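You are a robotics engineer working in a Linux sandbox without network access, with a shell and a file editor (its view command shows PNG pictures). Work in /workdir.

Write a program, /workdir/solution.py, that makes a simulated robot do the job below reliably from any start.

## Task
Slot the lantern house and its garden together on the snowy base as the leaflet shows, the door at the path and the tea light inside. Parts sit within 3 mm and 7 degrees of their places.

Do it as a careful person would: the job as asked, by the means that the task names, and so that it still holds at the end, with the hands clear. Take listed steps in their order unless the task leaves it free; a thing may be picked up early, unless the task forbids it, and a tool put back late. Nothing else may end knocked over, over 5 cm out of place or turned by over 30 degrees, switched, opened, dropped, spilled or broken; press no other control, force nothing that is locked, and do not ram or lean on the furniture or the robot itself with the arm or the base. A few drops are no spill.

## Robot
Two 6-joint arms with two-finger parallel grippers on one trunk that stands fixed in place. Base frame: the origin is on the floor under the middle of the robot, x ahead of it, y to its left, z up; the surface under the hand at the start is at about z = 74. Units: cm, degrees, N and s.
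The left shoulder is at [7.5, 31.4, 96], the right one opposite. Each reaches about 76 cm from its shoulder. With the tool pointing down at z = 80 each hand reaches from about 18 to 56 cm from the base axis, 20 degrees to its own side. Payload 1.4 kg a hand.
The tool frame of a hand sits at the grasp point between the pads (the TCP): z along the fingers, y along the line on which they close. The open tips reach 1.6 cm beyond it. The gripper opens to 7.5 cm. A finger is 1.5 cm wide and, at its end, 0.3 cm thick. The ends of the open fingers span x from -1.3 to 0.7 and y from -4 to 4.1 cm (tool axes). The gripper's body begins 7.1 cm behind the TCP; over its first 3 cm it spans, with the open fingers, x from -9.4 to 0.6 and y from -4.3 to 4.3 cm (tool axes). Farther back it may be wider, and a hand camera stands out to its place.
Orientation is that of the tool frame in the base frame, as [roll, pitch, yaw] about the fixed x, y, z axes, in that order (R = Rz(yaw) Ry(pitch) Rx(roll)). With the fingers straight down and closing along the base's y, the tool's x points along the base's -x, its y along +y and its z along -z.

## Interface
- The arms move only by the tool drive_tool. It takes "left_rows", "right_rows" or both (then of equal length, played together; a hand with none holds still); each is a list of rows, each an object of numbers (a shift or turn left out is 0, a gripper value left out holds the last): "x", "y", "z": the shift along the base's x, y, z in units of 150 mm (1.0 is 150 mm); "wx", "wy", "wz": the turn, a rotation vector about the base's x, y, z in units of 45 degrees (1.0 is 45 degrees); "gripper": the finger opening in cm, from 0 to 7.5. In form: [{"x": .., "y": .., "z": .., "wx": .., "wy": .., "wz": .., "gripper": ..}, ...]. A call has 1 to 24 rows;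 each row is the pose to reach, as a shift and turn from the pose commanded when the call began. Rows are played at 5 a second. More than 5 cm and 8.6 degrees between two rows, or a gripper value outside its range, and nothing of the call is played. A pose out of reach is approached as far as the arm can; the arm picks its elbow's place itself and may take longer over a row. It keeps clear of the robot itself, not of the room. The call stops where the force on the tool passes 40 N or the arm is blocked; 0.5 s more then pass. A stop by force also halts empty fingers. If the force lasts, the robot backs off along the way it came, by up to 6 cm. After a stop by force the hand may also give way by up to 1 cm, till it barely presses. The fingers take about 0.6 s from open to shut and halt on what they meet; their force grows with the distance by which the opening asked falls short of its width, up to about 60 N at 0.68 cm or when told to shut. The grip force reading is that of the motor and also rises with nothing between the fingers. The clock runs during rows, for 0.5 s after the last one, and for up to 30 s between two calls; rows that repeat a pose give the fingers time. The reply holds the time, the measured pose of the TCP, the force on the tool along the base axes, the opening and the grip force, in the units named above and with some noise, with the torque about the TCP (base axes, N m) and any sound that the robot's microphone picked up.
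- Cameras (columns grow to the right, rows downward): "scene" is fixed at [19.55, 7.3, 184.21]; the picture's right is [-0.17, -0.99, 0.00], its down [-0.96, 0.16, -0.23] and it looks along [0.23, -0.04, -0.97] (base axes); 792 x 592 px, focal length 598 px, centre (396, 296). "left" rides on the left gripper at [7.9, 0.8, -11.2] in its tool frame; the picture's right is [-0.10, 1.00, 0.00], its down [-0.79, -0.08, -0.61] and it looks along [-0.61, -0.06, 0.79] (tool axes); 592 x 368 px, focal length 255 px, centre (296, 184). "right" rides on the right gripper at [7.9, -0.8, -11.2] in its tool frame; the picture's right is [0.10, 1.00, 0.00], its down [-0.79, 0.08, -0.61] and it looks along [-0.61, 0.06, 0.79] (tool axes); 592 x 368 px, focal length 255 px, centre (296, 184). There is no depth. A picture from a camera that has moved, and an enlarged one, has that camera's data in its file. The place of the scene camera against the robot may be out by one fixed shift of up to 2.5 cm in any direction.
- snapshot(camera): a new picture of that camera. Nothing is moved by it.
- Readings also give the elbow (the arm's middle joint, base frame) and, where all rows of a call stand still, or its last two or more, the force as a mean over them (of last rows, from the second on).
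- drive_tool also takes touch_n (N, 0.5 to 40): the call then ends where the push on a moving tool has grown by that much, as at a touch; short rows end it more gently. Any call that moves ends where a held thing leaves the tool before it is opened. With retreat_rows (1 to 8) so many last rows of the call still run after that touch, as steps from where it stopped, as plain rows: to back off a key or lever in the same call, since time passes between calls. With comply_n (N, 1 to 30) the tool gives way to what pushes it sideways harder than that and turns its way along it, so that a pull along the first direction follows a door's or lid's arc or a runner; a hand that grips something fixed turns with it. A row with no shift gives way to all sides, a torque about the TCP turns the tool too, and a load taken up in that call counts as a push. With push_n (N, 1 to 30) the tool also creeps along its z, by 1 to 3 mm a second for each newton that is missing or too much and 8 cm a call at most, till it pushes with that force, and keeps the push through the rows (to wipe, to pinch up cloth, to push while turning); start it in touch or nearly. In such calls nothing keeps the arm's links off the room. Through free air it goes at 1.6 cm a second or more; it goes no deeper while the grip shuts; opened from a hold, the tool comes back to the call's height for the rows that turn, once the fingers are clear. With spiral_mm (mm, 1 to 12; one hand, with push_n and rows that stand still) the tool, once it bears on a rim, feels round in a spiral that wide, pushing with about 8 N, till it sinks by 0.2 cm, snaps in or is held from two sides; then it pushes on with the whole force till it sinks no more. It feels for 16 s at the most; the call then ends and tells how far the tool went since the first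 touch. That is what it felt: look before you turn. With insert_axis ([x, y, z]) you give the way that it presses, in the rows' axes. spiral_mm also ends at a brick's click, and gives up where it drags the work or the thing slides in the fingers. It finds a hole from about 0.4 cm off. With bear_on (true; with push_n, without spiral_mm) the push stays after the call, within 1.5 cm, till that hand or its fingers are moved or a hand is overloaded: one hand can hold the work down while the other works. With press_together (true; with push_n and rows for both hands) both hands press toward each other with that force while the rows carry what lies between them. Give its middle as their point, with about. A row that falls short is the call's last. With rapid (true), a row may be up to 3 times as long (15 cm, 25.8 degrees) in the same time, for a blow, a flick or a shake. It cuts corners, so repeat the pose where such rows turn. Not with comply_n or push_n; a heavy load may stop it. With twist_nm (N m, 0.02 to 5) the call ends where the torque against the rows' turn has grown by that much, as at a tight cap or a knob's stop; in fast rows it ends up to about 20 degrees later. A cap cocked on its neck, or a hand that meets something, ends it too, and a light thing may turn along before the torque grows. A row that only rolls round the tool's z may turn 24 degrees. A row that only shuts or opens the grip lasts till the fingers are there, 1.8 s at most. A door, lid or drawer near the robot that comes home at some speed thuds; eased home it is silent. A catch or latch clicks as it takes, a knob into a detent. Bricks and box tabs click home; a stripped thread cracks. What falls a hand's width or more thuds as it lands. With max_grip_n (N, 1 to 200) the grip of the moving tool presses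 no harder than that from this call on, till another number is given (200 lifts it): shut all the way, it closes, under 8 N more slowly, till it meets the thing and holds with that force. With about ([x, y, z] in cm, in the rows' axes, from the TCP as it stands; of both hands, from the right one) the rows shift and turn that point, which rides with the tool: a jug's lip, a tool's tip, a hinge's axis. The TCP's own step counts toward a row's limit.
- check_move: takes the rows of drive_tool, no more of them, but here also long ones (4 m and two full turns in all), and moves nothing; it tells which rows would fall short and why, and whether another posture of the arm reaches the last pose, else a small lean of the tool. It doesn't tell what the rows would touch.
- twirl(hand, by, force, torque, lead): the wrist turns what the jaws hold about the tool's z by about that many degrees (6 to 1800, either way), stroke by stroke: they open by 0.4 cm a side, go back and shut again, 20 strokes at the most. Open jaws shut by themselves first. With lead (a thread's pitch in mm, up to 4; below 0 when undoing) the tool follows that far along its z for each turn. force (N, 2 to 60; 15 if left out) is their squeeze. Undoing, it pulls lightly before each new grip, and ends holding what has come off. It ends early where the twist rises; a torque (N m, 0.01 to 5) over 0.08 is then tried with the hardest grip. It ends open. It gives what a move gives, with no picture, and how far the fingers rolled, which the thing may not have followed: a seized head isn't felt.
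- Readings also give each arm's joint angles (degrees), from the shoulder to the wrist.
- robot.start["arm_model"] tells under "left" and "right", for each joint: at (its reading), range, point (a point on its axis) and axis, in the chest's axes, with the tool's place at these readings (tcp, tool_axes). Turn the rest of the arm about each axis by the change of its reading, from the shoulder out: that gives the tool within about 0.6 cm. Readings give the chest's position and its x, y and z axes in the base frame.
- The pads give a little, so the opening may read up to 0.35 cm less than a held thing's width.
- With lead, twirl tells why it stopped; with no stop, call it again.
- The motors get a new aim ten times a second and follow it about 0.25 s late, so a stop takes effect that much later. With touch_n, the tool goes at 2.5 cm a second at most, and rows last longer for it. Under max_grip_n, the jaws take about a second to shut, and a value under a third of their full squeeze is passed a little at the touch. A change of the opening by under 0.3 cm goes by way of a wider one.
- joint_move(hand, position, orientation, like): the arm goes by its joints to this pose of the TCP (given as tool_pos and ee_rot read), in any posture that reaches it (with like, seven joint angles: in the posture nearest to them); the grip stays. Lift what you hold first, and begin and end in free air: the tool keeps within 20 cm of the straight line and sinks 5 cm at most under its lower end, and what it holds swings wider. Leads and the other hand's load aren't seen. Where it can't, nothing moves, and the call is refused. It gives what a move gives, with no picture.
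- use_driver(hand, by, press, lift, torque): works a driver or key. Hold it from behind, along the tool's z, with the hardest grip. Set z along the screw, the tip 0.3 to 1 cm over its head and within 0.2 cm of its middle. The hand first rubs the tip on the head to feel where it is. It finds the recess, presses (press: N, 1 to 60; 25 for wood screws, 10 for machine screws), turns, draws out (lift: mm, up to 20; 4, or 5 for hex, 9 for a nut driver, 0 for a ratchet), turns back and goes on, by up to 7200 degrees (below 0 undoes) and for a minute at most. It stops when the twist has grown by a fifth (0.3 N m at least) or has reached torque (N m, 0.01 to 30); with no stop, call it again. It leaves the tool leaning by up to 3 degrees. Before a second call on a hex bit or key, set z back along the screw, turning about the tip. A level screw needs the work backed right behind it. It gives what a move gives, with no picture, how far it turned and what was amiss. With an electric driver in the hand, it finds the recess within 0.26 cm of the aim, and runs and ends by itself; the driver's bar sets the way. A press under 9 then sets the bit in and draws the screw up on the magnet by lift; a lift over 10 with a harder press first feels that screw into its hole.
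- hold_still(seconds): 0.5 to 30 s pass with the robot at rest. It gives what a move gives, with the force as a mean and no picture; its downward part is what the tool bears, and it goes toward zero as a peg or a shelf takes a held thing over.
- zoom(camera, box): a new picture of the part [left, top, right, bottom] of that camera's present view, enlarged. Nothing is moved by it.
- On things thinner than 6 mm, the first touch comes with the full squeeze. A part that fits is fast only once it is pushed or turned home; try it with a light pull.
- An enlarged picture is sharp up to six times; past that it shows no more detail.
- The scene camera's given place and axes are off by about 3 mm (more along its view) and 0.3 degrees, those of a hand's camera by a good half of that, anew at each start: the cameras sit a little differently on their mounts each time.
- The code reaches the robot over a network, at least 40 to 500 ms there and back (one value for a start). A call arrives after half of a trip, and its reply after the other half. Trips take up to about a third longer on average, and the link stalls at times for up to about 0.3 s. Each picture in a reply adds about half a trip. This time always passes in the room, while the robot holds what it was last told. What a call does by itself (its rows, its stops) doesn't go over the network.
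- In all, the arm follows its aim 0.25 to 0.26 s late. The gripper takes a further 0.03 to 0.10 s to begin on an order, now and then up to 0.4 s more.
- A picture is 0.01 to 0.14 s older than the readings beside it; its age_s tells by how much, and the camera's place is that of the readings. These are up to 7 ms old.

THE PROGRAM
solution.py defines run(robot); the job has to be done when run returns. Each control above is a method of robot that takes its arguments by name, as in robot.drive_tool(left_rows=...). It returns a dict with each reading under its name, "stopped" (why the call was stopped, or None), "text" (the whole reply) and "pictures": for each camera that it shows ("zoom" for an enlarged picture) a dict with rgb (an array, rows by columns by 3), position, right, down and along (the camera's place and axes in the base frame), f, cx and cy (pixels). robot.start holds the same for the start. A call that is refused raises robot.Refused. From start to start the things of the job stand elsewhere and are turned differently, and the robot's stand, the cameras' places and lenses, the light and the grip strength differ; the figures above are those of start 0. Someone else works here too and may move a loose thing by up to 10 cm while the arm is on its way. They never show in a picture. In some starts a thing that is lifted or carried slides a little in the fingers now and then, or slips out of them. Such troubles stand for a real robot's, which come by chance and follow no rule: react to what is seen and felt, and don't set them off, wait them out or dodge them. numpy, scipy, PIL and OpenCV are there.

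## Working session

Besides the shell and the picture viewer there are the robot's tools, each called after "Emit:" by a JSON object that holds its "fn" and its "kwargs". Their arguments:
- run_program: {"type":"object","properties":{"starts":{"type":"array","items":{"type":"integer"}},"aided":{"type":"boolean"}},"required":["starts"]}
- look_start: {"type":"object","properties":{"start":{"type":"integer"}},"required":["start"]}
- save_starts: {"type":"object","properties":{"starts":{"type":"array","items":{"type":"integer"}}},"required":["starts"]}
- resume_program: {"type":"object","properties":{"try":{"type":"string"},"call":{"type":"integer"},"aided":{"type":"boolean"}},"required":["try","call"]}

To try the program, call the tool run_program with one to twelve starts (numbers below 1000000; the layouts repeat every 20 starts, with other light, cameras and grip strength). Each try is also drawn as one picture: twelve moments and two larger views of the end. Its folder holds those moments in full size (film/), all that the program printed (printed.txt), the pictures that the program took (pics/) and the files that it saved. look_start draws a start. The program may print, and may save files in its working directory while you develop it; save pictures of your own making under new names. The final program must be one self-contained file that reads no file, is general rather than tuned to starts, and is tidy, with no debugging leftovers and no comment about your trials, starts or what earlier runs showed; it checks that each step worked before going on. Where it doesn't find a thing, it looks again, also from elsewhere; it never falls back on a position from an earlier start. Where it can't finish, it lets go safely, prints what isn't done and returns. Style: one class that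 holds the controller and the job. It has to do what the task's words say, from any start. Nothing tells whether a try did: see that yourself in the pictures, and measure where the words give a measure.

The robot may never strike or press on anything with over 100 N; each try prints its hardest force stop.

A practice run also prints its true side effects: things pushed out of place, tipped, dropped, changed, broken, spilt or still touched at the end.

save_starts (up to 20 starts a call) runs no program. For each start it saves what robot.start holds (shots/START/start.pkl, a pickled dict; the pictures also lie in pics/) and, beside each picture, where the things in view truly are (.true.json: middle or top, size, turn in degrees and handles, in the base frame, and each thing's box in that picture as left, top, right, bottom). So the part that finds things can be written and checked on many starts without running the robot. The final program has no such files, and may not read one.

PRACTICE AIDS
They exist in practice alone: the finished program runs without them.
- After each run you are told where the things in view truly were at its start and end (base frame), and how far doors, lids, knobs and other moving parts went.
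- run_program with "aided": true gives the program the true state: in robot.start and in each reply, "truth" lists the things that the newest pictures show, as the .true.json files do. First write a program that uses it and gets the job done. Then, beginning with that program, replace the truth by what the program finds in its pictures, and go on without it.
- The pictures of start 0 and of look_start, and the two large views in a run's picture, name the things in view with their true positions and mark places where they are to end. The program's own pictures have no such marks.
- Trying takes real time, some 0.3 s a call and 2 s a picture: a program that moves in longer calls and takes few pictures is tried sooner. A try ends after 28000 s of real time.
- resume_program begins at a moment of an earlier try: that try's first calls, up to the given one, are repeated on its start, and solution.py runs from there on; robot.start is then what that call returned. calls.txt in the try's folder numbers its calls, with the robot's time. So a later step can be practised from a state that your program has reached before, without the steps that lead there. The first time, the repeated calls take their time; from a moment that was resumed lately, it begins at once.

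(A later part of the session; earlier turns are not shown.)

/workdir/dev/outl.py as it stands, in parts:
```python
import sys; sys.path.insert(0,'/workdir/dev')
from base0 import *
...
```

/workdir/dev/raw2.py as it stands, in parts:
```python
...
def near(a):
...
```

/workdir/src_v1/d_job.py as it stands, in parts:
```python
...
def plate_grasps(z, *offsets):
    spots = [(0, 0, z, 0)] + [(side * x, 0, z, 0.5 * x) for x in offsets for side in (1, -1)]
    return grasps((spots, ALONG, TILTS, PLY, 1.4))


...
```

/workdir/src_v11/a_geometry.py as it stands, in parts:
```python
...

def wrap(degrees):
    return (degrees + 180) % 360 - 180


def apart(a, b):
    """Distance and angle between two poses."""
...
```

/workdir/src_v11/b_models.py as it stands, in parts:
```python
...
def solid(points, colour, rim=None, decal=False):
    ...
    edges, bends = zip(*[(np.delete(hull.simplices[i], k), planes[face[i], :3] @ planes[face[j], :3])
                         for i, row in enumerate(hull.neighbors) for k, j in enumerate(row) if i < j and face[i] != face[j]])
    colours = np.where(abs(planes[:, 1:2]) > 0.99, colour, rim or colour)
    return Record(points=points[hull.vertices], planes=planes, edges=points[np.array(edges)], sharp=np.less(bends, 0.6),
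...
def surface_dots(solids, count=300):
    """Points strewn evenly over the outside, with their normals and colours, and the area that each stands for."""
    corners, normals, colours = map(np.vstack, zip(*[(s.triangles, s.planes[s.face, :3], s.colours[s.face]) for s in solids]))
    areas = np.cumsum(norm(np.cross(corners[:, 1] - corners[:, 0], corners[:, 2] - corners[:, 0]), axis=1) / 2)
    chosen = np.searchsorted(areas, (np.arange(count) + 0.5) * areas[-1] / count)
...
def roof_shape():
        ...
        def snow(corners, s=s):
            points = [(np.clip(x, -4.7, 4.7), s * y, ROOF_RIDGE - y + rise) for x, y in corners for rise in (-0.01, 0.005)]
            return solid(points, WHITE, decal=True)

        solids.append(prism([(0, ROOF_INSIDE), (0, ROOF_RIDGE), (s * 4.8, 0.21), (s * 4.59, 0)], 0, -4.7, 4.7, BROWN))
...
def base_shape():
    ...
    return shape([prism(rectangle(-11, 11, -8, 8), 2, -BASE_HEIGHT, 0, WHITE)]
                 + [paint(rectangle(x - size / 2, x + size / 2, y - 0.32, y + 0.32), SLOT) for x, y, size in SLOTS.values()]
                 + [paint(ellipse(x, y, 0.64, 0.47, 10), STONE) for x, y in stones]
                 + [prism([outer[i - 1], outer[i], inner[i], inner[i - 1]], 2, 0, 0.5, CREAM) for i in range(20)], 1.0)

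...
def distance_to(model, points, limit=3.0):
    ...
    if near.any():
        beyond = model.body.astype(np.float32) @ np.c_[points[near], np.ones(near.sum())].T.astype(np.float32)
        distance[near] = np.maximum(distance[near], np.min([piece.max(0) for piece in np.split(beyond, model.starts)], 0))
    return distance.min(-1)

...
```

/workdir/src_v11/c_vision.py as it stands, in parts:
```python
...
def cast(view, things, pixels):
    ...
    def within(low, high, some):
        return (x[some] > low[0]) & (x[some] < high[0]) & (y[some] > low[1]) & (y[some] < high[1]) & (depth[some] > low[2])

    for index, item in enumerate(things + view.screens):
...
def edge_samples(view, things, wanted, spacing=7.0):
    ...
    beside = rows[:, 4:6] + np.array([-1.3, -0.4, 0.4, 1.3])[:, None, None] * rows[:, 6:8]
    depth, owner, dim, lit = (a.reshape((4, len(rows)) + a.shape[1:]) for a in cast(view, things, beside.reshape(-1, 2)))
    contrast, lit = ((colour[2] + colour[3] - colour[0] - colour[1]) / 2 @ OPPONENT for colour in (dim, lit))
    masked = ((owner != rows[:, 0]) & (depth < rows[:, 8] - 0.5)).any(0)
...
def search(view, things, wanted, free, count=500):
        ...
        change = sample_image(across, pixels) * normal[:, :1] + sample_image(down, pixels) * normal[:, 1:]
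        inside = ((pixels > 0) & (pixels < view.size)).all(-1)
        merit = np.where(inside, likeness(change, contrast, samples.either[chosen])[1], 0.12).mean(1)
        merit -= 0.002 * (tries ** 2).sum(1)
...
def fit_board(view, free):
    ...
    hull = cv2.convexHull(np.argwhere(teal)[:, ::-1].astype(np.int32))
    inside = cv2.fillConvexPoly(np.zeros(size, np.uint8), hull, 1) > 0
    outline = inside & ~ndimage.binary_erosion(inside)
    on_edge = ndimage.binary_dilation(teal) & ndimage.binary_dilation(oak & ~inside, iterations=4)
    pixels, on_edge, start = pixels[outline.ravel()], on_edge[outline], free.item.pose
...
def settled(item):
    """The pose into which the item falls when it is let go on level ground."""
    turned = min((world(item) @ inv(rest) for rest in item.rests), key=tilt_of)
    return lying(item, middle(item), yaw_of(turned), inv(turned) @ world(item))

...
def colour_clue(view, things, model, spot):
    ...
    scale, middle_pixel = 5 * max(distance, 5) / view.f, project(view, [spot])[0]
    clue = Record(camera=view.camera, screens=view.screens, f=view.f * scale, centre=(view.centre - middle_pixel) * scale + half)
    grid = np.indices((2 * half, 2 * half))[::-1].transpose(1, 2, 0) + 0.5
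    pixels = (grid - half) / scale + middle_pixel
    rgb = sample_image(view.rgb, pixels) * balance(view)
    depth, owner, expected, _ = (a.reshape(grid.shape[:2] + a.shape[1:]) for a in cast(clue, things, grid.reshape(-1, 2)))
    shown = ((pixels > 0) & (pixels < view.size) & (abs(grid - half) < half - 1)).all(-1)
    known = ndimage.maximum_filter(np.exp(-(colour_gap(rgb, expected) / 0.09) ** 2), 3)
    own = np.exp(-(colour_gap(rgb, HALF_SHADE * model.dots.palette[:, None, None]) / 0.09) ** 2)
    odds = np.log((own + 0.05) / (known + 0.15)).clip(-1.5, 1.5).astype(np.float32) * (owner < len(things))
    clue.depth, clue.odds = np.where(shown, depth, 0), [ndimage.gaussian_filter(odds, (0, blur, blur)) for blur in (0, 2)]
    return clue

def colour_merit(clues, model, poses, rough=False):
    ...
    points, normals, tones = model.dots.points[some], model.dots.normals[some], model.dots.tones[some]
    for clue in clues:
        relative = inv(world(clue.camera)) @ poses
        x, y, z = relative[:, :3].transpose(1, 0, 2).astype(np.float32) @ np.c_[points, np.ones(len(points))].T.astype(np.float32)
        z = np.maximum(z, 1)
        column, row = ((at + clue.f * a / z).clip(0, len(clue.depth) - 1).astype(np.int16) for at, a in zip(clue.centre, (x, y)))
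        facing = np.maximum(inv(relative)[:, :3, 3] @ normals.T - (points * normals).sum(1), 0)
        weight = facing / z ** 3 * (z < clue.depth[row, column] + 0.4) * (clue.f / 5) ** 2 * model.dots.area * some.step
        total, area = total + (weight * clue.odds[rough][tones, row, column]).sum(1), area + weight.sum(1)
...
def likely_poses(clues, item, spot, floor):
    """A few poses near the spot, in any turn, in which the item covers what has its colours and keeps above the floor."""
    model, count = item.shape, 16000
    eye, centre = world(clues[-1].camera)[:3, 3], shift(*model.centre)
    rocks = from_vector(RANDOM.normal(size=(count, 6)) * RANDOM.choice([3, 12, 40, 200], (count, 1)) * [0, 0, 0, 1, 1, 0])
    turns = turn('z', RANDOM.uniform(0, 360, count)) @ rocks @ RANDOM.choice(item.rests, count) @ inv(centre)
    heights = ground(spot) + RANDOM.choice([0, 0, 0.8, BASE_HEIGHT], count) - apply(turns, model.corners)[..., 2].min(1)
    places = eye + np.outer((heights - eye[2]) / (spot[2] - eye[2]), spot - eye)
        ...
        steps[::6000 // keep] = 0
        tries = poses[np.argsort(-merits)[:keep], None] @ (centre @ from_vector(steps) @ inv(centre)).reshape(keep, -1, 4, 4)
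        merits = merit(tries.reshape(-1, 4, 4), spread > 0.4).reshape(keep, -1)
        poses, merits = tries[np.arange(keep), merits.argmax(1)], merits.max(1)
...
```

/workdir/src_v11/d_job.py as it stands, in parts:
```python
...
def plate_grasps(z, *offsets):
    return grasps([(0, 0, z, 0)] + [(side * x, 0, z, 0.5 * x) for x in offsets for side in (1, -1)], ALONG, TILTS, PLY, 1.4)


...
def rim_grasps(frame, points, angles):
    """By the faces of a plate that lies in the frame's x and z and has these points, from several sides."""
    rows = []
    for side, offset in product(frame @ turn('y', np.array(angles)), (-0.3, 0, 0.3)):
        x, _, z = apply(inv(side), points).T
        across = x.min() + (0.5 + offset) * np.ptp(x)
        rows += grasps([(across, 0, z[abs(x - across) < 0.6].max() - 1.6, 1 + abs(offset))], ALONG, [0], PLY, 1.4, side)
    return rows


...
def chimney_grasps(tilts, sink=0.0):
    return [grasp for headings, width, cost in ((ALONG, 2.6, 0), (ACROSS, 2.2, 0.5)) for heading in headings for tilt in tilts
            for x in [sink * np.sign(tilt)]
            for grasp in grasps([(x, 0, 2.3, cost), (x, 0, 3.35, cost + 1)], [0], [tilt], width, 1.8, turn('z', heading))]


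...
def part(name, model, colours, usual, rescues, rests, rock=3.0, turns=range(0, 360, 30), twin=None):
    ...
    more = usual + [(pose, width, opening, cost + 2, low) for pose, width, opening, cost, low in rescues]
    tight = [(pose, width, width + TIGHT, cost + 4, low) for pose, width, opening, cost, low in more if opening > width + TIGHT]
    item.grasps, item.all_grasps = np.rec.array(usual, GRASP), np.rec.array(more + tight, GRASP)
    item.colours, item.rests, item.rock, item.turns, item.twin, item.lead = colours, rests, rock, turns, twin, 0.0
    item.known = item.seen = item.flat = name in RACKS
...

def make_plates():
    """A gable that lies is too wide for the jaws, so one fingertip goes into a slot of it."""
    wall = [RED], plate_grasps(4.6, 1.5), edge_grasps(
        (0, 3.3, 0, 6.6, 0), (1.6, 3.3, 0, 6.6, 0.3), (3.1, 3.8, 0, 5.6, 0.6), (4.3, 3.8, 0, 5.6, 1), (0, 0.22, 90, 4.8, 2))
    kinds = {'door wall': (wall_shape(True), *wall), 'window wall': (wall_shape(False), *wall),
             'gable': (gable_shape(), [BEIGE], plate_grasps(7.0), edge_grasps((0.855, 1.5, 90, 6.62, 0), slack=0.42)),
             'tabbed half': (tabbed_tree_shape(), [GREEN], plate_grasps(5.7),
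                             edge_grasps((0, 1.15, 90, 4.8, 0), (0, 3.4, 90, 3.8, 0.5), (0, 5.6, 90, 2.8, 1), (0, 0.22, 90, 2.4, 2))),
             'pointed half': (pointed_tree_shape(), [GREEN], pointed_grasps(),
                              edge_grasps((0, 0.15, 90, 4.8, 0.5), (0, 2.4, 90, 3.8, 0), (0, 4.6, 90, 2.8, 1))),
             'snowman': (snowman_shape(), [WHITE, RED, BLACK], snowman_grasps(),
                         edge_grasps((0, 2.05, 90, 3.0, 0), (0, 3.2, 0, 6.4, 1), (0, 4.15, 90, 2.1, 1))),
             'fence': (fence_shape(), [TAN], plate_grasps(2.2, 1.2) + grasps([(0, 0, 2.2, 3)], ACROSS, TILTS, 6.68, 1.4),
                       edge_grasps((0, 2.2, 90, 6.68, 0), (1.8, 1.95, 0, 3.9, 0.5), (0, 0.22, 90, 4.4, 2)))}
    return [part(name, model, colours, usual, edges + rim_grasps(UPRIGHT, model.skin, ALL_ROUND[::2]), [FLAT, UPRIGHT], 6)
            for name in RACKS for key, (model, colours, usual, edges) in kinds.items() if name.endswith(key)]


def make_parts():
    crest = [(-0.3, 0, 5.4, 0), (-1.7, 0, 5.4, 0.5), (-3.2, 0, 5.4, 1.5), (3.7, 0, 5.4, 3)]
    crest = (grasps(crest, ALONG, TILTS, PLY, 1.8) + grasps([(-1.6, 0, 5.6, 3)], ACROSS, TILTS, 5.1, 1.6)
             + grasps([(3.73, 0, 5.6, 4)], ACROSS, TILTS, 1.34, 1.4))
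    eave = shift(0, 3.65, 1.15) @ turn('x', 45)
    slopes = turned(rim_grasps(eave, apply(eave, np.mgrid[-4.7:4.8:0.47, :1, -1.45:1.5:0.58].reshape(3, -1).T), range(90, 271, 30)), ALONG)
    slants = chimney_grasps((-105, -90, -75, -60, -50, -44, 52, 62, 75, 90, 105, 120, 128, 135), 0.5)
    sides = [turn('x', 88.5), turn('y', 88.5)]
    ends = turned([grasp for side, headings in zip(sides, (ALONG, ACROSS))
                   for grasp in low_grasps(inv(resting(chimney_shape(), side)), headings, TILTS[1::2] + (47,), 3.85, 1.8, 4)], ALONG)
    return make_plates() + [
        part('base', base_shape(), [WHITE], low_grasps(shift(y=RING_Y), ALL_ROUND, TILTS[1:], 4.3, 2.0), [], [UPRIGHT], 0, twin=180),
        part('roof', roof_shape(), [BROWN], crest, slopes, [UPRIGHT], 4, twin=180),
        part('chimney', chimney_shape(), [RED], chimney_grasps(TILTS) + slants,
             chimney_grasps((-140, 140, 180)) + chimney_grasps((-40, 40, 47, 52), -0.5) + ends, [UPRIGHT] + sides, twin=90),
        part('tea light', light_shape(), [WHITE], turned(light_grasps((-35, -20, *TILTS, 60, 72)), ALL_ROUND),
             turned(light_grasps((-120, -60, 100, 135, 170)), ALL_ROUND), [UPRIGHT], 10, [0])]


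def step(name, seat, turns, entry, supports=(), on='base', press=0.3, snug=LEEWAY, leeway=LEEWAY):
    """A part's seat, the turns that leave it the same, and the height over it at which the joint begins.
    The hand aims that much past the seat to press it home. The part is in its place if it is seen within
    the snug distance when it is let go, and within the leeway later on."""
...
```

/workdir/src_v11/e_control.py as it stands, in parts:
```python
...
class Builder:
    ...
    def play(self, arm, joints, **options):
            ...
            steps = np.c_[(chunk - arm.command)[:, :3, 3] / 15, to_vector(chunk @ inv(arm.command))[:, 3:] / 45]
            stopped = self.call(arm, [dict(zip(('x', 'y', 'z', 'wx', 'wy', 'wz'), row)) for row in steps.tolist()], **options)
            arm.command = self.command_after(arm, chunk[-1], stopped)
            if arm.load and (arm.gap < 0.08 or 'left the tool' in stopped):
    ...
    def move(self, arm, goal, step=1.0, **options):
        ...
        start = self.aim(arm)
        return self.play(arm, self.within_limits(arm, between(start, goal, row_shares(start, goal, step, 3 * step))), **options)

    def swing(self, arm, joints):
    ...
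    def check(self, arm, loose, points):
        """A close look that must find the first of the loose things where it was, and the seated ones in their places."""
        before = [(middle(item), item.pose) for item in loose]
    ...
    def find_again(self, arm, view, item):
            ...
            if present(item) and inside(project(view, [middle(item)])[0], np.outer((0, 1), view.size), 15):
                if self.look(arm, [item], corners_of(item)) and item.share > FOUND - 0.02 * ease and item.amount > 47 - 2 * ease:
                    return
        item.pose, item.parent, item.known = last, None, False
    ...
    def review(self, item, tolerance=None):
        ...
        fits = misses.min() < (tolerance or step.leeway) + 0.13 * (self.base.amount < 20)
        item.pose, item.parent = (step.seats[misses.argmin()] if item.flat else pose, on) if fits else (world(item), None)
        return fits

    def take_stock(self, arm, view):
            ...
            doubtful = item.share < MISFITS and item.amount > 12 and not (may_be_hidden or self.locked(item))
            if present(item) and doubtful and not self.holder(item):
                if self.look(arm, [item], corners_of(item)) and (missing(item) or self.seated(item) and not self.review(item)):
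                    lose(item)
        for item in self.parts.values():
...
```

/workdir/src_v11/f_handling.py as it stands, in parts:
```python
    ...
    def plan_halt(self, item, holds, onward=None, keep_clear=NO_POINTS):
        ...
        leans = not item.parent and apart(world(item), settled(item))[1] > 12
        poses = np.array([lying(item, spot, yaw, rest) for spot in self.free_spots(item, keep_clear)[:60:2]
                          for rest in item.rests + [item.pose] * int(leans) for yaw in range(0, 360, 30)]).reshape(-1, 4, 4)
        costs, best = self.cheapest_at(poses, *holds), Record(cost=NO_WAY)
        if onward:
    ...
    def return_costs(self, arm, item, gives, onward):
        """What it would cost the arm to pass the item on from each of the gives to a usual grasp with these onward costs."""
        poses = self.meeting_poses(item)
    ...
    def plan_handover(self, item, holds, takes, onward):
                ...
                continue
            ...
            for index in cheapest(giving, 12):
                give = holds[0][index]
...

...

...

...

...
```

```bash
cd /workdir; cat > /tmp/t1.py <<'EOF'
import sys; sys.path.insert(0,'/workdir/dev')
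from ed import *
edit('a_geometry.py',[('''def wrap(degrees):
    return (degrees + 180) % 360 - 180


''','')])
s=open('/workdir/dev/hooks.py').read()
open('/workdir/dev/hooks.py','w').write('\n\ndef wrap(degrees):\n    return (degrees + 180) % 360 - 180\n'+s)
edit('b_models.py',[
('''                         for i, row in enumerate(hull.neighbors) for k, j in enumerate(row) if i < j and face[i] != face[j]])''',
'''                         for i, row in enumerate(hull.neighbors) for k, j in enumerate(row)
                         if i < j and face[i] != face[j]])'''),
('''    corners, normals, colours = map(np.vstack, zip(*[(s.triangles, s.planes[s.face, :3], s.colours[s.face]) for s in solids]))
''','''    faces = [(s.triangles, s.planes[s.face, :3], s.colours[s.face]) for s in solids]
    corners, normals, colours = map(np.vstack, zip(*faces))
'''),
('''            points = [(np.clip(x, -4.7, 4.7), s * y, ROOF_RIDGE - y + rise) for x, y in corners for rise in (-0.01, 0.005)]
''','''            points = [(np.clip(x, -4.7, 4.7), s * y, ROOF_RIDGE - y + rise)
                      for x, y in corners for rise in (-0.01, 0.005)]
'''),
('''                 + [paint(rectangle(x - size / 2, x + size / 2, y - 0.32, y + 0.32), SLOT) for x, y, size in SLOTS.values()]
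''','''                 + [paint(rectangle(x - size / 2, x + size / 2, y - 0.32, y + 0.32), SLOT)
                    for x, y, size in SLOTS.values()]
'''),
('''        beyond = model.body.astype(np.float32) @ np.c_[points[near], np.ones(near.sum())].T.astype(np.float32)
        distance[near] = np.maximum(distance[near], np.min([piece.max(0) for piece in np.split(beyond, model.starts)], 0))
''','''        outside = model.body.astype(np.float32) @ np.c_[points[near], np.ones(near.sum())].T.astype(np.float32)
        pieces = [piece.max(0) for piece in np.split(outside, model.starts)]
        distance[near] = np.maximum(distance[near], np.min(pieces, 0))
'''),
])
edit('c_vision.py',[
('''        return (x[some] > low[0]) & (x[some] < high[0]) & (y[some] > low[1]) & (y[some] < high[1]) & (depth[some] > low[2])
''','''        return ((x[some] > low[0]) & (x[some] < high[0]) & (y[some] > low[1]) & (y[some] < high[1])
                & (depth[some] > low[2]))
'''),
('''    depth, owner, dim, lit = (a.reshape((4, len(rows)) + a.shape[1:]) for a in cast(view, things, beside.reshape(-1, 2)))
''','''    depth, owner, dim, lit = (a.reshape(beside.shape[:2] + a.shape[1:])
                              for a in cast(view, things, beside.reshape(-1, 2)))
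'''),
('''    clue = Record(camera=view.camera, screens=view.screens, f=view.f * scale, centre=(view.centre - middle_pixel) * scale + half)
''','''    clue = Record(camera=view.camera, screens=view.screens, f=view.f * scale,
                  centre=(view.centre - middle_pixel) * scale + half)
'''),
('''    depth, owner, expected, _ = (a.reshape(grid.shape[:2] + a.shape[1:]) for a in cast(clue, things, grid.reshape(-1, 2)))
''','''    depth, owner, expected, _ = (a.reshape(grid.shape[:2] + a.shape[1:])
                                 for a in cast(clue, things, grid.reshape(-1, 2)))
'''),
('''    clue.depth, clue.odds = np.where(shown, depth, 0), [ndimage.gaussian_filter(odds, (0, blur, blur)) for blur in (0, 2)]
''','''    clue.depth = np.where(shown, depth, 0)
    clue.odds = [ndimage.gaussian_filter(odds, (0, blur, blur)) for blur in (0, 2)]
'''),
('''    for clue in clues:
        relative = inv(world(clue.camera)) @ poses
        x, y, z = relative[:, :3].transpose(1, 0, 2).astype(np.float32) @ np.c_[points, np.ones(len(points))].T.astype(np.float32)
''','''    columns = np.c_[points, np.ones(len(points))].T.astype(np.float32)
    for clue in clues:
        relative = inv(world(clue.camera)) @ poses
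        x, y, z = relative[:, :3].transpose(1, 0, 2).astype(np.float32) @ columns
'''),
('''        column, row = ((at + clue.f * a / z).clip(0, len(clue.depth) - 1).astype(np.int16) for at, a in zip(clue.centre, (x, y)))
''','''        column, row = ((at + clue.f * a / z).clip(0, len(clue.depth) - 1).astype(np.int16)
                       for at, a in zip(clue.centre, (x, y)))
'''),
('''    columns = np.c_[points, np.ones(len(points))].T.astype(np.float32)
    for clue''','''    extended = np.c_[points, np.ones(len(points))].T.astype(np.float32)
    for clue'''),
('''.astype(np.float32) @ columns''','''.astype(np.float32) @ extended'''),
('''"""A few poses near the spot, in any turn, in which the item covers what has its colours and keeps above the floor."""''',
'''"""A few poses near the spot and above the floor, in any turn, in which the item covers what has its colours."""'''),
('''    rocks = from_vector(RANDOM.normal(size=(count, 6)) * RANDOM.choice([3, 12, 40, 200], (count, 1)) * [0, 0, 0, 1, 1, 0])
    turns = turn('z', RANDOM.uniform(0, 360, count)) @ rocks @ RANDOM.choice(item.rests, count) @ inv(centre)
''','''    rocks = RANDOM.normal(size=(count, 6)) * RANDOM.choice([3, 12, 40, 200], (count, 1)) * [0, 0, 0, 1, 1, 0]
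    spins = turn('z', RANDOM.uniform(0, 360, count))
    turns = spins @ from_vector(rocks) @ RANDOM.choice(item.rests, count) @ inv(centre)
'''),
('''        tries = poses[np.argsort(-merits)[:keep], None] @ (centre @ from_vector(steps) @ inv(centre)).reshape(keep, -1, 4, 4)
''','''        moves = (centre @ from_vector(steps) @ inv(centre)).reshape(keep, -1, 4, 4)
        tries = poses[np.argsort(-merits)[:keep], None] @ moves
'''),
('''        inside = ((pixels > 0) & (pixels < view.size)).all(-1)
        merit = np.where(inside,''','''        shown = ((pixels > 0) & (pixels < view.size)).all(-1)
        merit = np.where(shown,'''),
('''    inside = cv2.fillConvexPoly(np.zeros(size, np.uint8), hull, 1) > 0
    outline = inside & ~ndimage.binary_erosion(inside)
    on_edge = ndimage.binary_dilation(teal) & ndimage.binary_dilation(oak & ~inside, iterations=4)''',
'''    board = cv2.fillConvexPoly(np.zeros(size, np.uint8), hull, 1) > 0
    outline = board & ~ndimage.binary_erosion(board)
    on_edge = ndimage.binary_dilation(teal) & ndimage.binary_dilation(oak & ~board, iterations=4)'''),
])
edit('d_job.py',[
('''    return grasps([(0, 0, z, 0)] + [(side * x, 0, z, 0.5 * x) for x in offsets for side in (1, -1)], ALONG, TILTS, PLY, 1.4)
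''','''    spots = [(0, 0, z, 0)] + [(side * x, 0, z, 0.5 * x) for x in offsets for side in (1, -1)]
    return grasps(spots, ALONG, TILTS, PLY, 1.4)
'''),
('''    return [grasp for headings, width, cost in ((ALONG, 2.6, 0), (ACROSS, 2.2, 0.5)) for heading in headings for tilt in tilts
            for x in [sink * np.sign(tilt)]
            for grasp in grasps([(x, 0, 2.3, cost), (x, 0, 3.35, cost + 1)], [0], [tilt], width, 1.8, turn('z', heading))]
''','''    rows = []
    for headings, width, cost in ((ALONG, 2.6, 0), (ACROSS, 2.2, 0.5)):
        for heading, tilt in product(headings, tilts):
            x = sink * np.sign(tilt)
            rows += grasps([(x, 0, 2.3, cost), (x, 0, 3.35, cost + 1)], [0], [tilt], width, 1.8, turn('z', heading))
    return rows
'''),
('''    tight = [(pose, width, width + TIGHT, cost + 4, low) for pose, width, opening, cost, low in more if opening > width + TIGHT]
''','''    tight = [(pose, width, width + TIGHT, cost + 4, low)
             for pose, width, opening, cost, low in more if opening > width + TIGHT]
'''),
])
block('d_job.py','def make_plates():','def step(name','''def make_plates():
    """A gable that lies is too wide for the jaws, so one fingertip goes into a slot of it."""
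    wall = [RED], plate_grasps(4.6, 1.5), edge_grasps((0, 3.3, 0, 6.6, 0), (1.6, 3.3, 0, 6.6, 0.3),
                                                      (3.1, 3.8, 0, 5.6, 0.6), (4.3, 3.8, 0, 5.6, 1),
                                                      (0, 0.22, 90, 4.8, 2))
    fence = plate_grasps(2.2, 1.2) + grasps([(0, 0, 2.2, 3)], ACROSS, TILTS, 6.68, 1.4)
    kinds = {'door wall': (wall_shape(True), *wall), 'window wall': (wall_shape(False), *wall),
             'gable': (gable_shape(), [BEIGE], plate_grasps(7.0), edge_grasps((0.855, 1.5, 90, 6.62, 0), slack=0.42)),
             'tabbed half': (tabbed_tree_shape(), [GREEN], plate_grasps(5.7),
                             edge_grasps((0, 1.15, 90, 4.8, 0), (0, 3.4, 90, 3.8, 0.5), (0, 5.6, 90, 2.8, 1),
                                         (0, 0.22, 90, 2.4, 2))),
             'pointed half': (pointed_tree_shape(), [GREEN], pointed_grasps(),
                              edge_grasps((0, 0.15, 90, 4.8, 0.5), (0, 2.4, 90, 3.8, 0), (0, 4.6, 90, 2.8, 1))),
             'snowman': (snowman_shape(), [WHITE, RED, BLACK], snowman_grasps(),
                         edge_grasps((0, 2.05, 90, 3.0, 0), (0, 3.2, 0, 6.4, 1), (0, 4.15, 90, 2.1, 1))),
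             'fence': (fence_shape(), [TAN], fence,
                       edge_grasps((0, 2.2, 90, 6.68, 0), (1.8, 1.95, 0, 3.9, 0.5), (0, 0.22, 90, 4.4, 2)))}
    return [part(name, model, colours, usual, edges + rim_grasps(UPRIGHT, model.skin, ALL_ROUND[::2]),
                 [FLAT, UPRIGHT], 6)
            for name in RACKS for key, (model, colours, usual, edges) in kinds.items() if name.endswith(key)]


def make_base():
    """It is held by the tea light's ring."""
    ring = low_grasps(shift(y=RING_Y), ALL_ROUND, TILTS[1:], 4.3, 2.0)
    return part('base', base_shape(), [WHITE], ring, [], [UPRIGHT], 0, twin=180)


def make_roof():
    """It is held by its crest, or else by the rim of a slope."""
    spots = [(-0.3, 0, 5.4, 0), (-1.7, 0, 5.4, 0.5), (-3.2, 0, 5.4, 1.5), (3.7, 0, 5.4, 3)]
    crest = (grasps(spots, ALONG, TILTS, PLY, 1.8) + grasps([(-1.6, 0, 5.6, 3)], ACROSS, TILTS, 5.1, 1.6)
             + grasps([(3.73, 0, 5.6, 4)], ACROSS, TILTS, 1.34, 1.4))
    eave = shift(0, 3.65, 1.15) @ turn('x', 45)
    strip = apply(eave, np.mgrid[-4.7:4.8:0.47, :1, -1.45:1.5:0.58].reshape(3, -1).T)
    slopes = turned(rim_grasps(eave, strip, range(90, 271, 30)), ALONG)
    return part('roof', roof_shape(), [BROWN], crest, slopes, [UPRIGHT], 4, twin=180)


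def make_chimney():
    """It may stand or lie on any side; lying, it can also be held by its ends."""
    model, sides = chimney_shape(), [turn('x', 88.5), turn('y', 88.5)]
    slants = chimney_grasps((-105, -90, -75, -60, -50, -44, 52, 62, 75, 90, 105, 120, 128, 135), 0.5)
    ends = [grasp for side, headings in zip(sides, (ALONG, ACROSS))
            for grasp in low_grasps(inv(resting(model, side)), headings, TILTS[1::2] + (47,), 3.85, 1.8, 4)]
    rescues = chimney_grasps((-140, 140, 180)) + chimney_grasps((-40, 40, 47, 52), -0.5) + turned(ends, ALONG)
    return part('chimney', model, [RED], chimney_grasps(TILTS) + slants, rescues, [UPRIGHT] + sides, twin=90)


def make_light():
    return part('tea light', light_shape(), [WHITE], turned(light_grasps((-35, -20, *TILTS, 60, 72)), ALL_ROUND),
                turned(light_grasps((-120, -60, 100, 135, 170)), ALL_ROUND), [UPRIGHT], 10, [0])


def make_parts():
    return make_plates() + [make_base(), make_roof(), make_chimney(), make_light()]


''')
edit('e_control.py',[
('''            stopped = self.call(arm, [dict(zip(('x', 'y', 'z', 'wx', 'wy', 'wz'), row)) for row in steps.tolist()], **options)
''','''            rows = [dict(zip(('x', 'y', 'z', 'wx', 'wy', 'wz'), row)) for row in steps.tolist()]
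            stopped = self.call(arm, rows, **options)
'''),
('''        return self.play(arm, self.within_limits(arm, between(start, goal, row_shares(start, goal, step, 3 * step))), **options)
''','''        poses = between(start, goal, row_shares(start, goal, step, 3 * step))
        return self.play(arm, self.within_limits(arm, poses), **options)
'''),
('''"""A close look that must find the first of the loose things where it was, and the seated ones in their places."""''',
'''"""A close look that must find the first of the loose things where it was, and the seated ones in place."""'''),
('''                if self.look(arm, [item], corners_of(item)) and item.share > FOUND - 0.02 * ease and item.amount > 47 - 2 * ease:
''','''                looked = self.look(arm, [item], corners_of(item))
                if looked and item.share > FOUND - 0.02 * ease and item.amount > 47 - 2 * ease:
'''),
('''        item.pose, item.parent = (step.seats[misses.argmin()] if item.flat else pose, on) if fits else (world(item), None)
''','''        place = step.seats[misses.argmin()] if item.flat else pose
        item.pose, item.parent = (place, on) if fits else (world(item), None)
'''),
('''            if present(item) and doubtful and not self.holder(item):
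                if self.look(arm, [item], corners_of(item)) and (missing(item) or self.seated(item) and not self.review(item)):
''','''            if present(item) and doubtful and not self.holder(item) and self.look(arm, [item], corners_of(item)):
                if missing(item) or self.seated(item) and not self.review(item):
'''),
])
edit('f_handling.py',[
('''        poses = np.array([lying(item, spot, yaw, rest) for spot in self.free_spots(item, keep_clear)[:60:2]
                          for rest in item.rests + [item.pose] * int(leans) for yaw in range(0, 360, 30)]).reshape(-1, 4, 4)
''','''        rests = item.rests + [item.pose] * int(leans)
        poses = np.array([lying(item, spot, yaw, rest) for spot in self.free_spots(item, keep_clear)[:60:2]
                          for rest in rests for yaw in range(0, 360, 30)]).reshape(-1, 4, 4)
'''),
('''"""What it would cost the arm to pass the item on from each of the gives to a usual grasp with these onward costs."""''',
'''"""What it costs the arm to pass the item on from each of the gives to a usual grasp with these onward costs."""'''),
('''            taking, some = taking[some] + self.meeting_cost(self.other(giver), poses[:, None] @ takes.pose[some]), takes[some]
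''','''            taking = taking[some] + self.meeting_cost(self.other(giver), poses[:, None] @ takes.pose[some])
'''),
('''self.passing_cost(give, some)''','''self.passing_cost(give, takes[some])'''),
('''                    hands = poses[pose] @ np.concatenate([give.pose @ backs, some.pose[take] @ backs])
                    if costs[pose, take] < best.cost and self.room(self.hand_bodies(giver, hands, 7.5), others).min() > 1.5:
                        best = Record(cost=costs[pose, take], step=None, arm=giver, grasp=give, goal=poses[pose], take=some[take])
''','''                    cost, goal, take = costs[row, column], poses[row], takes[some[column]]
                    hands = goal @ np.concatenate([give.pose @ backs, take.pose @ backs])
                    if cost < best.cost and self.room(self.hand_bodies(giver, hands, 7.5), others).min() > 1.5:
                        best = Record(cost=cost, step=None, arm=giver, grasp=give, goal=goal, take=take)
'''),
('''for pose, take in zip(*np.unravel_index''','''for row, column in zip(*np.unravel_index'''),
('''            giver = [thing('hand', *body) for body in self.hand_bodies(arm, aloft @ give.pose @ shift(z=-out), give.width + 0.5)]
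            gaps.append(self.room(self.hand_bodies(arm, aloft @ takes.pose @ shift(z=-back), takes.width + WIDE), giver))
''','''            giver = self.hand_bodies(arm, aloft @ give.pose @ shift(z=-out), give.width + 0.5)
            taker = self.hand_bodies(arm, aloft @ takes.pose @ shift(z=-back), takes.width + WIDE)
            gaps.append(self.room(taker, [thing('hand', *body) for body in giver]))
'''),
('''        for guess, effort, goal in sorted(zip(self.base_costs(goals) + efforts, efforts, goals), key=lambda trial: trial[0]):
''','''        movable = [item for item in self.loose_things() if item is not self.base]
        guesses = self.base_costs(goals) + efforts
        for guess, effort, goal in sorted(zip(guesses, efforts, goals), key=lambda trial: trial[0]):
'''),
('''            blocking = [item for item in self.loose_things() if item is not self.base and self.sweeps(path, corners_of(item))]
            reach = (grasps.cost + self.reach_costs(path[:, None] @ grasps.pose, 3).max(1)) / 2 + 3 * len(blocking) + effort
''','''            blocking = [item for item in movable if self.sweeps(path, corners_of(item))]
            strain = grasps.cost + self.reach_costs(path[:, None] @ grasps.pose, 3).max(1)
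            reach = strain / 2 + 3 * len(blocking) + effort
'''),
('''                hands, others = path @ grasps.pose[index], self.surroundings(self.base)
                if cost + reach[hand, index] < limit and self.room_cost(hands, grasps.opening[index], others).max() < NO_WAY:
                    asides = self.plan_asides(blocking, path)
                    if all(aside.cost < NO_WAY for aside in asides):
                        limit = cost + reach[hand, index]
                        best = Record(arm=self.arms[hand], grasp=grasps[index], path=path, asides=asides, shut_in=shut_in)
''','''                grasp, total, others = grasps[index], cost + reach[hand, index], self.surroundings(self.base)
                if total < limit and self.room_cost(path @ grasp.pose, grasp.opening, others).max() < NO_WAY:
                    asides = self.plan_asides(blocking, path)
                    if all(aside.cost < NO_WAY for aside in asides):
                        limit = total
                        best = Record(arm=self.arms[hand], grasp=grasp, path=path, asides=asides, shut_in=shut_in)
'''),
('''"""Makes up for the hand's miss of a pose. It arrives from above, so the joints rub as in the descent to come."""''',
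'''"""Makes up for the hand's miss of a pose. It comes from above, so the joints rub as in the descent to come."""'''),
('''        way = [between(start, raised(aim, 0.7), row_shares(start, raised(aim, 0.7), 1.0, 3)), raised(aim, [0.7, 0.35, 0])]
''','''        above = raised(aim, 0.7)
        way = [between(start, above, row_shares(start, above, 1.0, 3)), raised(aim, [0.7, 0.35, 0])]
'''),
('''        opening, firmness = grasp.width + WIDE if giver else grasp.opening, FULL_FORCE if item is self.base else GRIP_FORCE
''','''        opening = grasp.width + WIDE if giver else grasp.opening
        firmness = FULL_FORCE if item is self.base else GRIP_FORCE
'''),
('''        costs = self.reach_cost(arm, shifts @ pose, 0) / 20 + 0.2 * norm(shifts[:, :3, 3], axis=1) - np.minimum(room, BERTH)
        return shifts[costs.argmin()]
''','''        costs = self.reach_cost(arm, shifts @ pose, 0) / 20 + 0.2 * norm(shifts[:, :3, 3], axis=1)
        return shifts[(costs - np.minimum(room, BERTH)).argmin()]
'''),
])
EOF
python3 /tmp/t1.py; awk 'length>120{print FILENAME":"FNR":"length": "$0}' src/*.py
# the step() factory shares its name with many locals
grep -n "step(" src/*.py dev/hooks.py | grep -v "def " | head -30
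```

```text
src/d_job.py:212:STEPS = [step('tea light', shift(y=RING_Y), ALL_ROUND, 0.5),
src/d_job.py:213:         step('door wall', slot('door wall'), ALONG, 1.0),
src/d_job.py:214:         step('window wall', slot('window wall'), ALONG, 1.0),
src/d_job.py:215:         step('first gable', shift(-3.6, RING_Y), ACROSS, 5.6, WALLS),
src/d_job.py:216:         step('second gable', shift(3.6, RING_Y), ACROSS, 5.6, WALLS),
src/d_job.py:217:         step('roof', ROOF_SEAT, [0], 1.5, GABLES, press=-0.1, snug=0.16, leeway=0.3),
src/d_job.py:218:         step('chimney', shift(CHIMNEY_X, 0, ROOF_RIDGE - 1.03), ALONG, 1.85, on='roof', press=0.1),
src/d_job.py:219:         step('first tabbed half', slot('left'), ALONG, 1.0),
src/d_job.py:220:         step('second tabbed half', slot('right'), ALONG, 1.0),
src/d_job.py:221:         step('first pointed half', raised(slot('left'), 1), ACROSS, 6.8, ['first tabbed half']),
src/d_job.py:222:         step('second pointed half', raised(slot('right'), 1), ACROSS, 6.8, ['second tabbed half']),
src/d_job.py:223:         step('snowman', slot('snowman'), [0], 1.0),
src/d_job.py:224:         step('fence', slot('fence'), ALONG, 1.0)]
src/f_handling.py:93:            return self.plan(step(item.name, item.rack, ALONG, 0.8, on='board'), holds)
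src/f_handling.py:104:            way = self.plan(step(item.name, poses[index], [0], 0.2, on='board'), holds)
src/f_handling.py:115:        stand = step(item.name, np.array(places), ALL_ROUND[::2], 0.2, on='board')
```

```bash
cd /workdir; export OMP_NUM_THREADS=1
sed -i -E 's/(^|[^_a-zA-Z.])step\(/\1make_step(/g' src/d_job.py src/f_handling.py
awk 'length>120{print FILENAME":"FNR":"length": "$0}' src/*.py
cat src/[a-g]_*.py > /tmp/new_sol.py; cat src_v11/[a-g]_*.py > /tmp/old_sol.py
cat > /tmp/cmp.py <<'EOF'
import sys; sys.path.insert(0,'/tmp')
import numpy as np, ast, builtins
import new_sol as N, old_sol as O
a={p.name:p for p in N.make_parts()}; b={p.name:p for p in O.make_parts()}
print(list(a)==list(b))
for k in a:
    ok=all(np.allclose(getattr(a[k],g)[f],getattr(b[k],g)[f]) for g in ('grasps','all_grasps') for f in ('pose','width','opening','cost','low'))
    print(k,ok,len(a[k].grasps),len(a[k].all_grasps),a[k].twin==b[k].twin,a[k].rock==b[k].rock, list(a[k].turns)==list(b[k].turns))
src=open('/tmp/new_sol.py').read(); t=ast.parse(src)
from collections import Counter
loads=Counter(n.id for n in ast.walk(t) if isinstance(n,ast.Name) and isinstance(n.ctx,ast.Load))
attrs=Counter(n.attr for n in ast.walk(t) if isinstance(n,ast.Attribute))
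print('unused globals',[k for k in vars(N) if not k.startswith('__') and not loads[k]])
print('unused methods',[k for k in vars(N.Builder) if not k.startswith('__') and not attrs[k]])
import symtable
def walk(s):
    for c in s.get_children():
        for y in c.get_symbols():
            if y.is_global() and not hasattr(N,y.get_name()) and not hasattr(builtins,y.get_name()): print('UNDEFINED',c.get_name(),y.get_name())
            if c.get_type()=='function' and y.is_local() and y.get_name() in vars(N): print('shadow',c.get_name(),y.get_name())
            if c.get_type()=='function' and y.is_local() and not y.is_referenced() and not y.is_parameter() and y.get_name()!='_' and not any(y.get_name() in [z.get_name() for z in d.get_symbols()] for d in c.get_children()): print('unused local',c.get_name(),y.get_name())
        walk(c)
walk(symtable.symtable(src,'x','exec'))
EOF
python3 /tmp/cmp.py; cat dev/pa.sh; cat dev/fall.sh; ls dev
```

```text
True
door wall True 42 388 True True True
window wall True 42 388 True True True
first gable True 14 192 True True True
second gable True 14 192 True True True
first tabbed half True 14 252 True True True
second tabbed half True 14 252 True True True
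first pointed half True 16 236 True True True
second pointed half True 16 236 True True True
snowman True 42 288 True True True
fence True 56 336 True True True
base True 144 288 True True True
roof True 84 336 True True True
chimney True 168 512 True True True
tea light True 264 768 True True True
unused globals ['run']
unused methods []
unused local fence_shape picket
unused local base_shape outer
unused local base_shape inner
unused local board_shape s
unused local finger_shape z
unused local finger_shape inner
unused local finger_shape outer
unused local edge_peaks change
shadow settled turned
unused local colour_clue odds
unused local make_plates kinds
shadow make_roof slopes
shadow holds_at grasps
shadow holds_now grasps
shadow seat_costs grasps
shadow onward_costs grasps
shadow cheapest_at grasps
unused local plan_halt rests
unused local return_costs some
shadow plan_route grasps
unused local plan_asides swept
shadow plan_base grasps
cd /workdir; python3 dev/plan_all.py 0 1 2 3 4 5 6 7 8 9 > /tmp/pa0.txt 2>&1 & python3 dev/plan_all.py 10 11 12 13 14 15 16 17 18 19 > /tmp/pa1.txt 2>&1; wait; cat /tmp/pa0.txt /tmp/pa1.txt
export OMP_NUM_THREADS=1; cd /workdir; python3 dev/fall.py 0 2>&1 | tail -30 > /tmp/a.txt & python3 dev/fall.py 1 2>&1 | tail -30 > /tmp/b.txt; wait; cat /tmp/a.txt /tmp/b.txt | sort | sed 's/  */ /g' | cut -c1-170
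__pycache__
base0.py
brief.sh
col.py
collect.py
det.py
ed.py
err7.py
err7b.py
errfit.py
f.sh
fall.py
fall.sh
fall2.py
fallen
fing.py
fing2.py
fing3.py
fitarm.py
gather.py
hooks.py
leaf.py
lost.py
lost.sh
lost2.py
make.sh
moved.py
near.py
off.py
outl.py
outl2.py
ov.py
pa.sh
plan_all.py
poses_023.pk
prof.py
pv.py
raw.py
raw2.py
reg.py
reg.sh
reg7.py
reg_007_start15.pkl
reg_007_start22.pkl
reg_007_start44.pkl
reg_007_start7.pkl
regcmp.py
roofsv.py
run_carry.py
run_drop.py
run_osc.py
run_steps.py
run_survey.py
run_x.py
run_y.py
shade.py
sig.py
sim.py
stat.py
stat2.py
step7.py
tall.py
tall2.py
tl.py
tri.py
troof.py
troof2.py
tune.py
v.py
van.py
vis.py
why.py
```

```bash
cd /workdir; export OMP_NUM_THREADS=1
cat > /tmp/t2.py <<'EOF'
import sys,re; sys.path.insert(0,'/workdir/dev')
from ed import *
p='/workdir/src/d_job.py'; s=open(p).read()
s=re.sub(r'(?<![_a-zA-Z.])grasps\(', 'grasps_at(', s); open(p,'w').write(s)
edit('d_job.py',[("    slopes = turned(rim","    rims = turned(rim"),("crest, slopes, [UP","crest, rims, [UP")])
edit('c_vision.py',[('''    turned = min((world(item) @ inv(rest) for rest in item.rests), key=tilt_of)
    return lying(item, middle(item), yaw_of(turned), inv(turned) @ world(item))''','''    nearest = min((world(item) @ inv(rest) for rest in item.rests), key=tilt_of)
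    return lying(item, middle(item), yaw_of(nearest), inv(nearest) @ world(item))''')])
EOF
python3 /tmp/t2.py; awk 'length>120{print FILENAME":"FNR":"length": "$0}' src/*.py
```

```text
src/d_job.py:41:121:     hat = [grasps_at([(0, 0, 5.6 + 0.6 * abs(np.sin(np.radians(tilt))), 6)], ACROSS, [tilt], 1.2, 1.4) for tilt in TILTS]
src/d_job.py:51:123:         rows += grasps_at([(across, 0, z[abs(x - across) < 0.6].max() - 1.6, 1 + abs(offset))], ALONG, [0], PLY, 1.4, side)
```

```bash
cd /workdir; export OMP_NUM_THREADS=1
cat > /tmp/t3.py <<'EOF'
import sys,re; sys.path.insert(0,'/workdir/dev')
from ed import *
edit('d_job.py',[("ACROSS, [tilt], 1.2, 1.4) for tilt in TILTS]","ACROSS, [tilt], 1.2, 1.4)\n           for tilt in TILTS]"),
('''        rows += grasps_at([(across, 0, z[abs(x - across) < 0.6].max() - 1.6, 1 + abs(offset))], ALONG, [0], PLY, 1.4, side)
''','''        spot = across, 0, z[abs(x - across) < 0.6].max() - 1.6, 1 + abs(offset)
        rows += grasps_at([spot], ALONG, [0], PLY, 1.4, side)
''')])
EOF
python3 /tmp/t3.py; cat src/[a-g]_*.py > /tmp/new_sol.py; python3 /tmp/cmp.py | grep -v "unused local"; time bash dev/pa.sh | cut -c1-200
```

```text
True
door wall True 42 388 True True True
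window wall True 42 388 True True True
first gable True 14 192 True True True
second gable True 14 192 True True True
first tabbed half True 14 252 True True True
second tabbed half True 14 252 True True True
first pointed half True 16 236 True True True
second pointed half True 16 236 True True True
snowman True 42 288 True True True
fence True 56 336 True True True
base True 144 288 True True True
roof True 84 336 True True True
chimney True 168 512 True True True
tea light True 264 768 True True True
unused globals ['run']
unused methods []
0 base l (-8 -2 135) [tea l l12] l2.8 l0.6 l0.6 r1.1 r1.1 l2.9 [chimn r10] r3.6 l0.9 l1.1 r3.3 r4.7 l0.9 l0.8 7s
1 base r (-8 0 135) l3.9 l0.7 l0.6 r0.8 r0.8 r1.1 l1.1 l0.9 l1.2 r2.1 r3.5 l0.8 l0.7 5s
2 base l (-4 0 135) l2.0 l0.9 l0.7 r0.8 r0.8 r1.1 r1.6 l0.8 l1.1 r2.1 r3.0 l0.9 l0.7 6s
3 base l (0 -6 -15) l2.3 l4.0 l0.9 l0.9 l1.2 r1.6 r1.2 l1.2 l0.8 r2.2 r4.0 l0.7 l0.5 5s
4 base l (-8 0 120) l2.5 l0.7 l0.6 r1.0 r1.1 r1.3 l1.1 l0.8 l1.0 r2.3 r4.9 l0.8 l0.8 5s
5 base l (-8 -2 -90) [tea l l7] r3.0 l0.7 l0.8 l1.2 r1.1 r1.6 r1.6 l1.2 l0.9 r5.8 r3.2 l0.9 l0.7 6s
6 [roof r1] base l (-6 -4 -15) l2.1 l0.8 l0.6 l0.9 r1.2 r1.7 l4.0 l1.2 l0.8 r2.4 r3.6 l0.7 l0.6 7s
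7 base l (-8 -2 90) l2.0 l0.8 l0.6 l0.8 l0.9 r4.3 r1.0 l0.6 l1.0 r2.1 l3.0 l0.6 l0.6 5s
8 base l (-6 2 -120) l4.2 l0.6 l0.6 l0.8 l0.8 r2.9 l1.1 l0.6 l0.6 l3.8 l3.2 l0.6 l0.6 6s
9 [chimn l3] base l (-8 0 105) l3.2 l0.7 l0.7 r1.1 r1.6 r5.3 l2.7 l1.0 l1.1 r3.3 r7.3 l4.3 l2.2 9s
10 base l (-6 0 75) l2.1 l0.9 l0.6 l0.7 l0.8 r0.9 [chimn r3] l0.8 l0.5 l0.6 r2.0 l2.8 l0.6 l0.5 6s
11 l2.0 l0.8 l0.6 l0.8 l0.9 r0.9 r1.1 l0.7 l1.1 l4.8 r2.2 l0.6 l0.5 3s
12 base r (-4 -4 180) l2.0 l0.9 l0.7 r0.9 r0.8 r0.8 [chimn r10] r6.6 l0.9 l1.0 r2.4 r2.3 l0.7 l0.6 6s
13 base r (-8 2 135) l3.1 l0.6 l0.6 r1.0 r1.0 r1.8 l1.0 l7.3 l1.1 r3.2 r3.4 l1.0 l1.0 5s
14 base l (-8 0 135) l3.4 l0.7 l0.6 r0.8 r0.8 r1.9 [chimn r8] r6.7 l0.9 l1.1 r2.1 r2.5 l0.9 l0.7 6s
15 base l (-6 -2 -75) l2.0 l0.9 l0.7 l0.9 r1.0 r1.1 l0.9 l1.1 l0.7 r4.1 r3.2 l0.6 l0.5 6s
16 l2.2 l0.7 l0.7 l1.2 r1.0 r1.1 l2.5 l0.9 l1.1 r5.1 r2.3 l0.7 l0.6 3s
17 base l (-8 0 75) [chimn l13] l3.0 l0.6 l0.6 l1.1 l1.7 [roof r6] l3.4 r2.5 l0.8 l0.8 r3.8 l7.2 l7.5 l3.7 10s
18 [chimn r1] base l (-8 0 105) l2.5 l0.7 l0.6 r0.9 r1.0 r1.1 r1.3 l3.5 l1.0 r2.1 r4.7 l1.2 l1.2 8s
19 base l (0 -6 -60) l1.9 l1.8 l1.0 l0.9 r1.0 r1.1 l0.9 l1.2 l0.8 r3.5 r3.8 l0.6 l0.5 6s
real	1m3.558s
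user	1m58.372s
sys	0m4.443s
```

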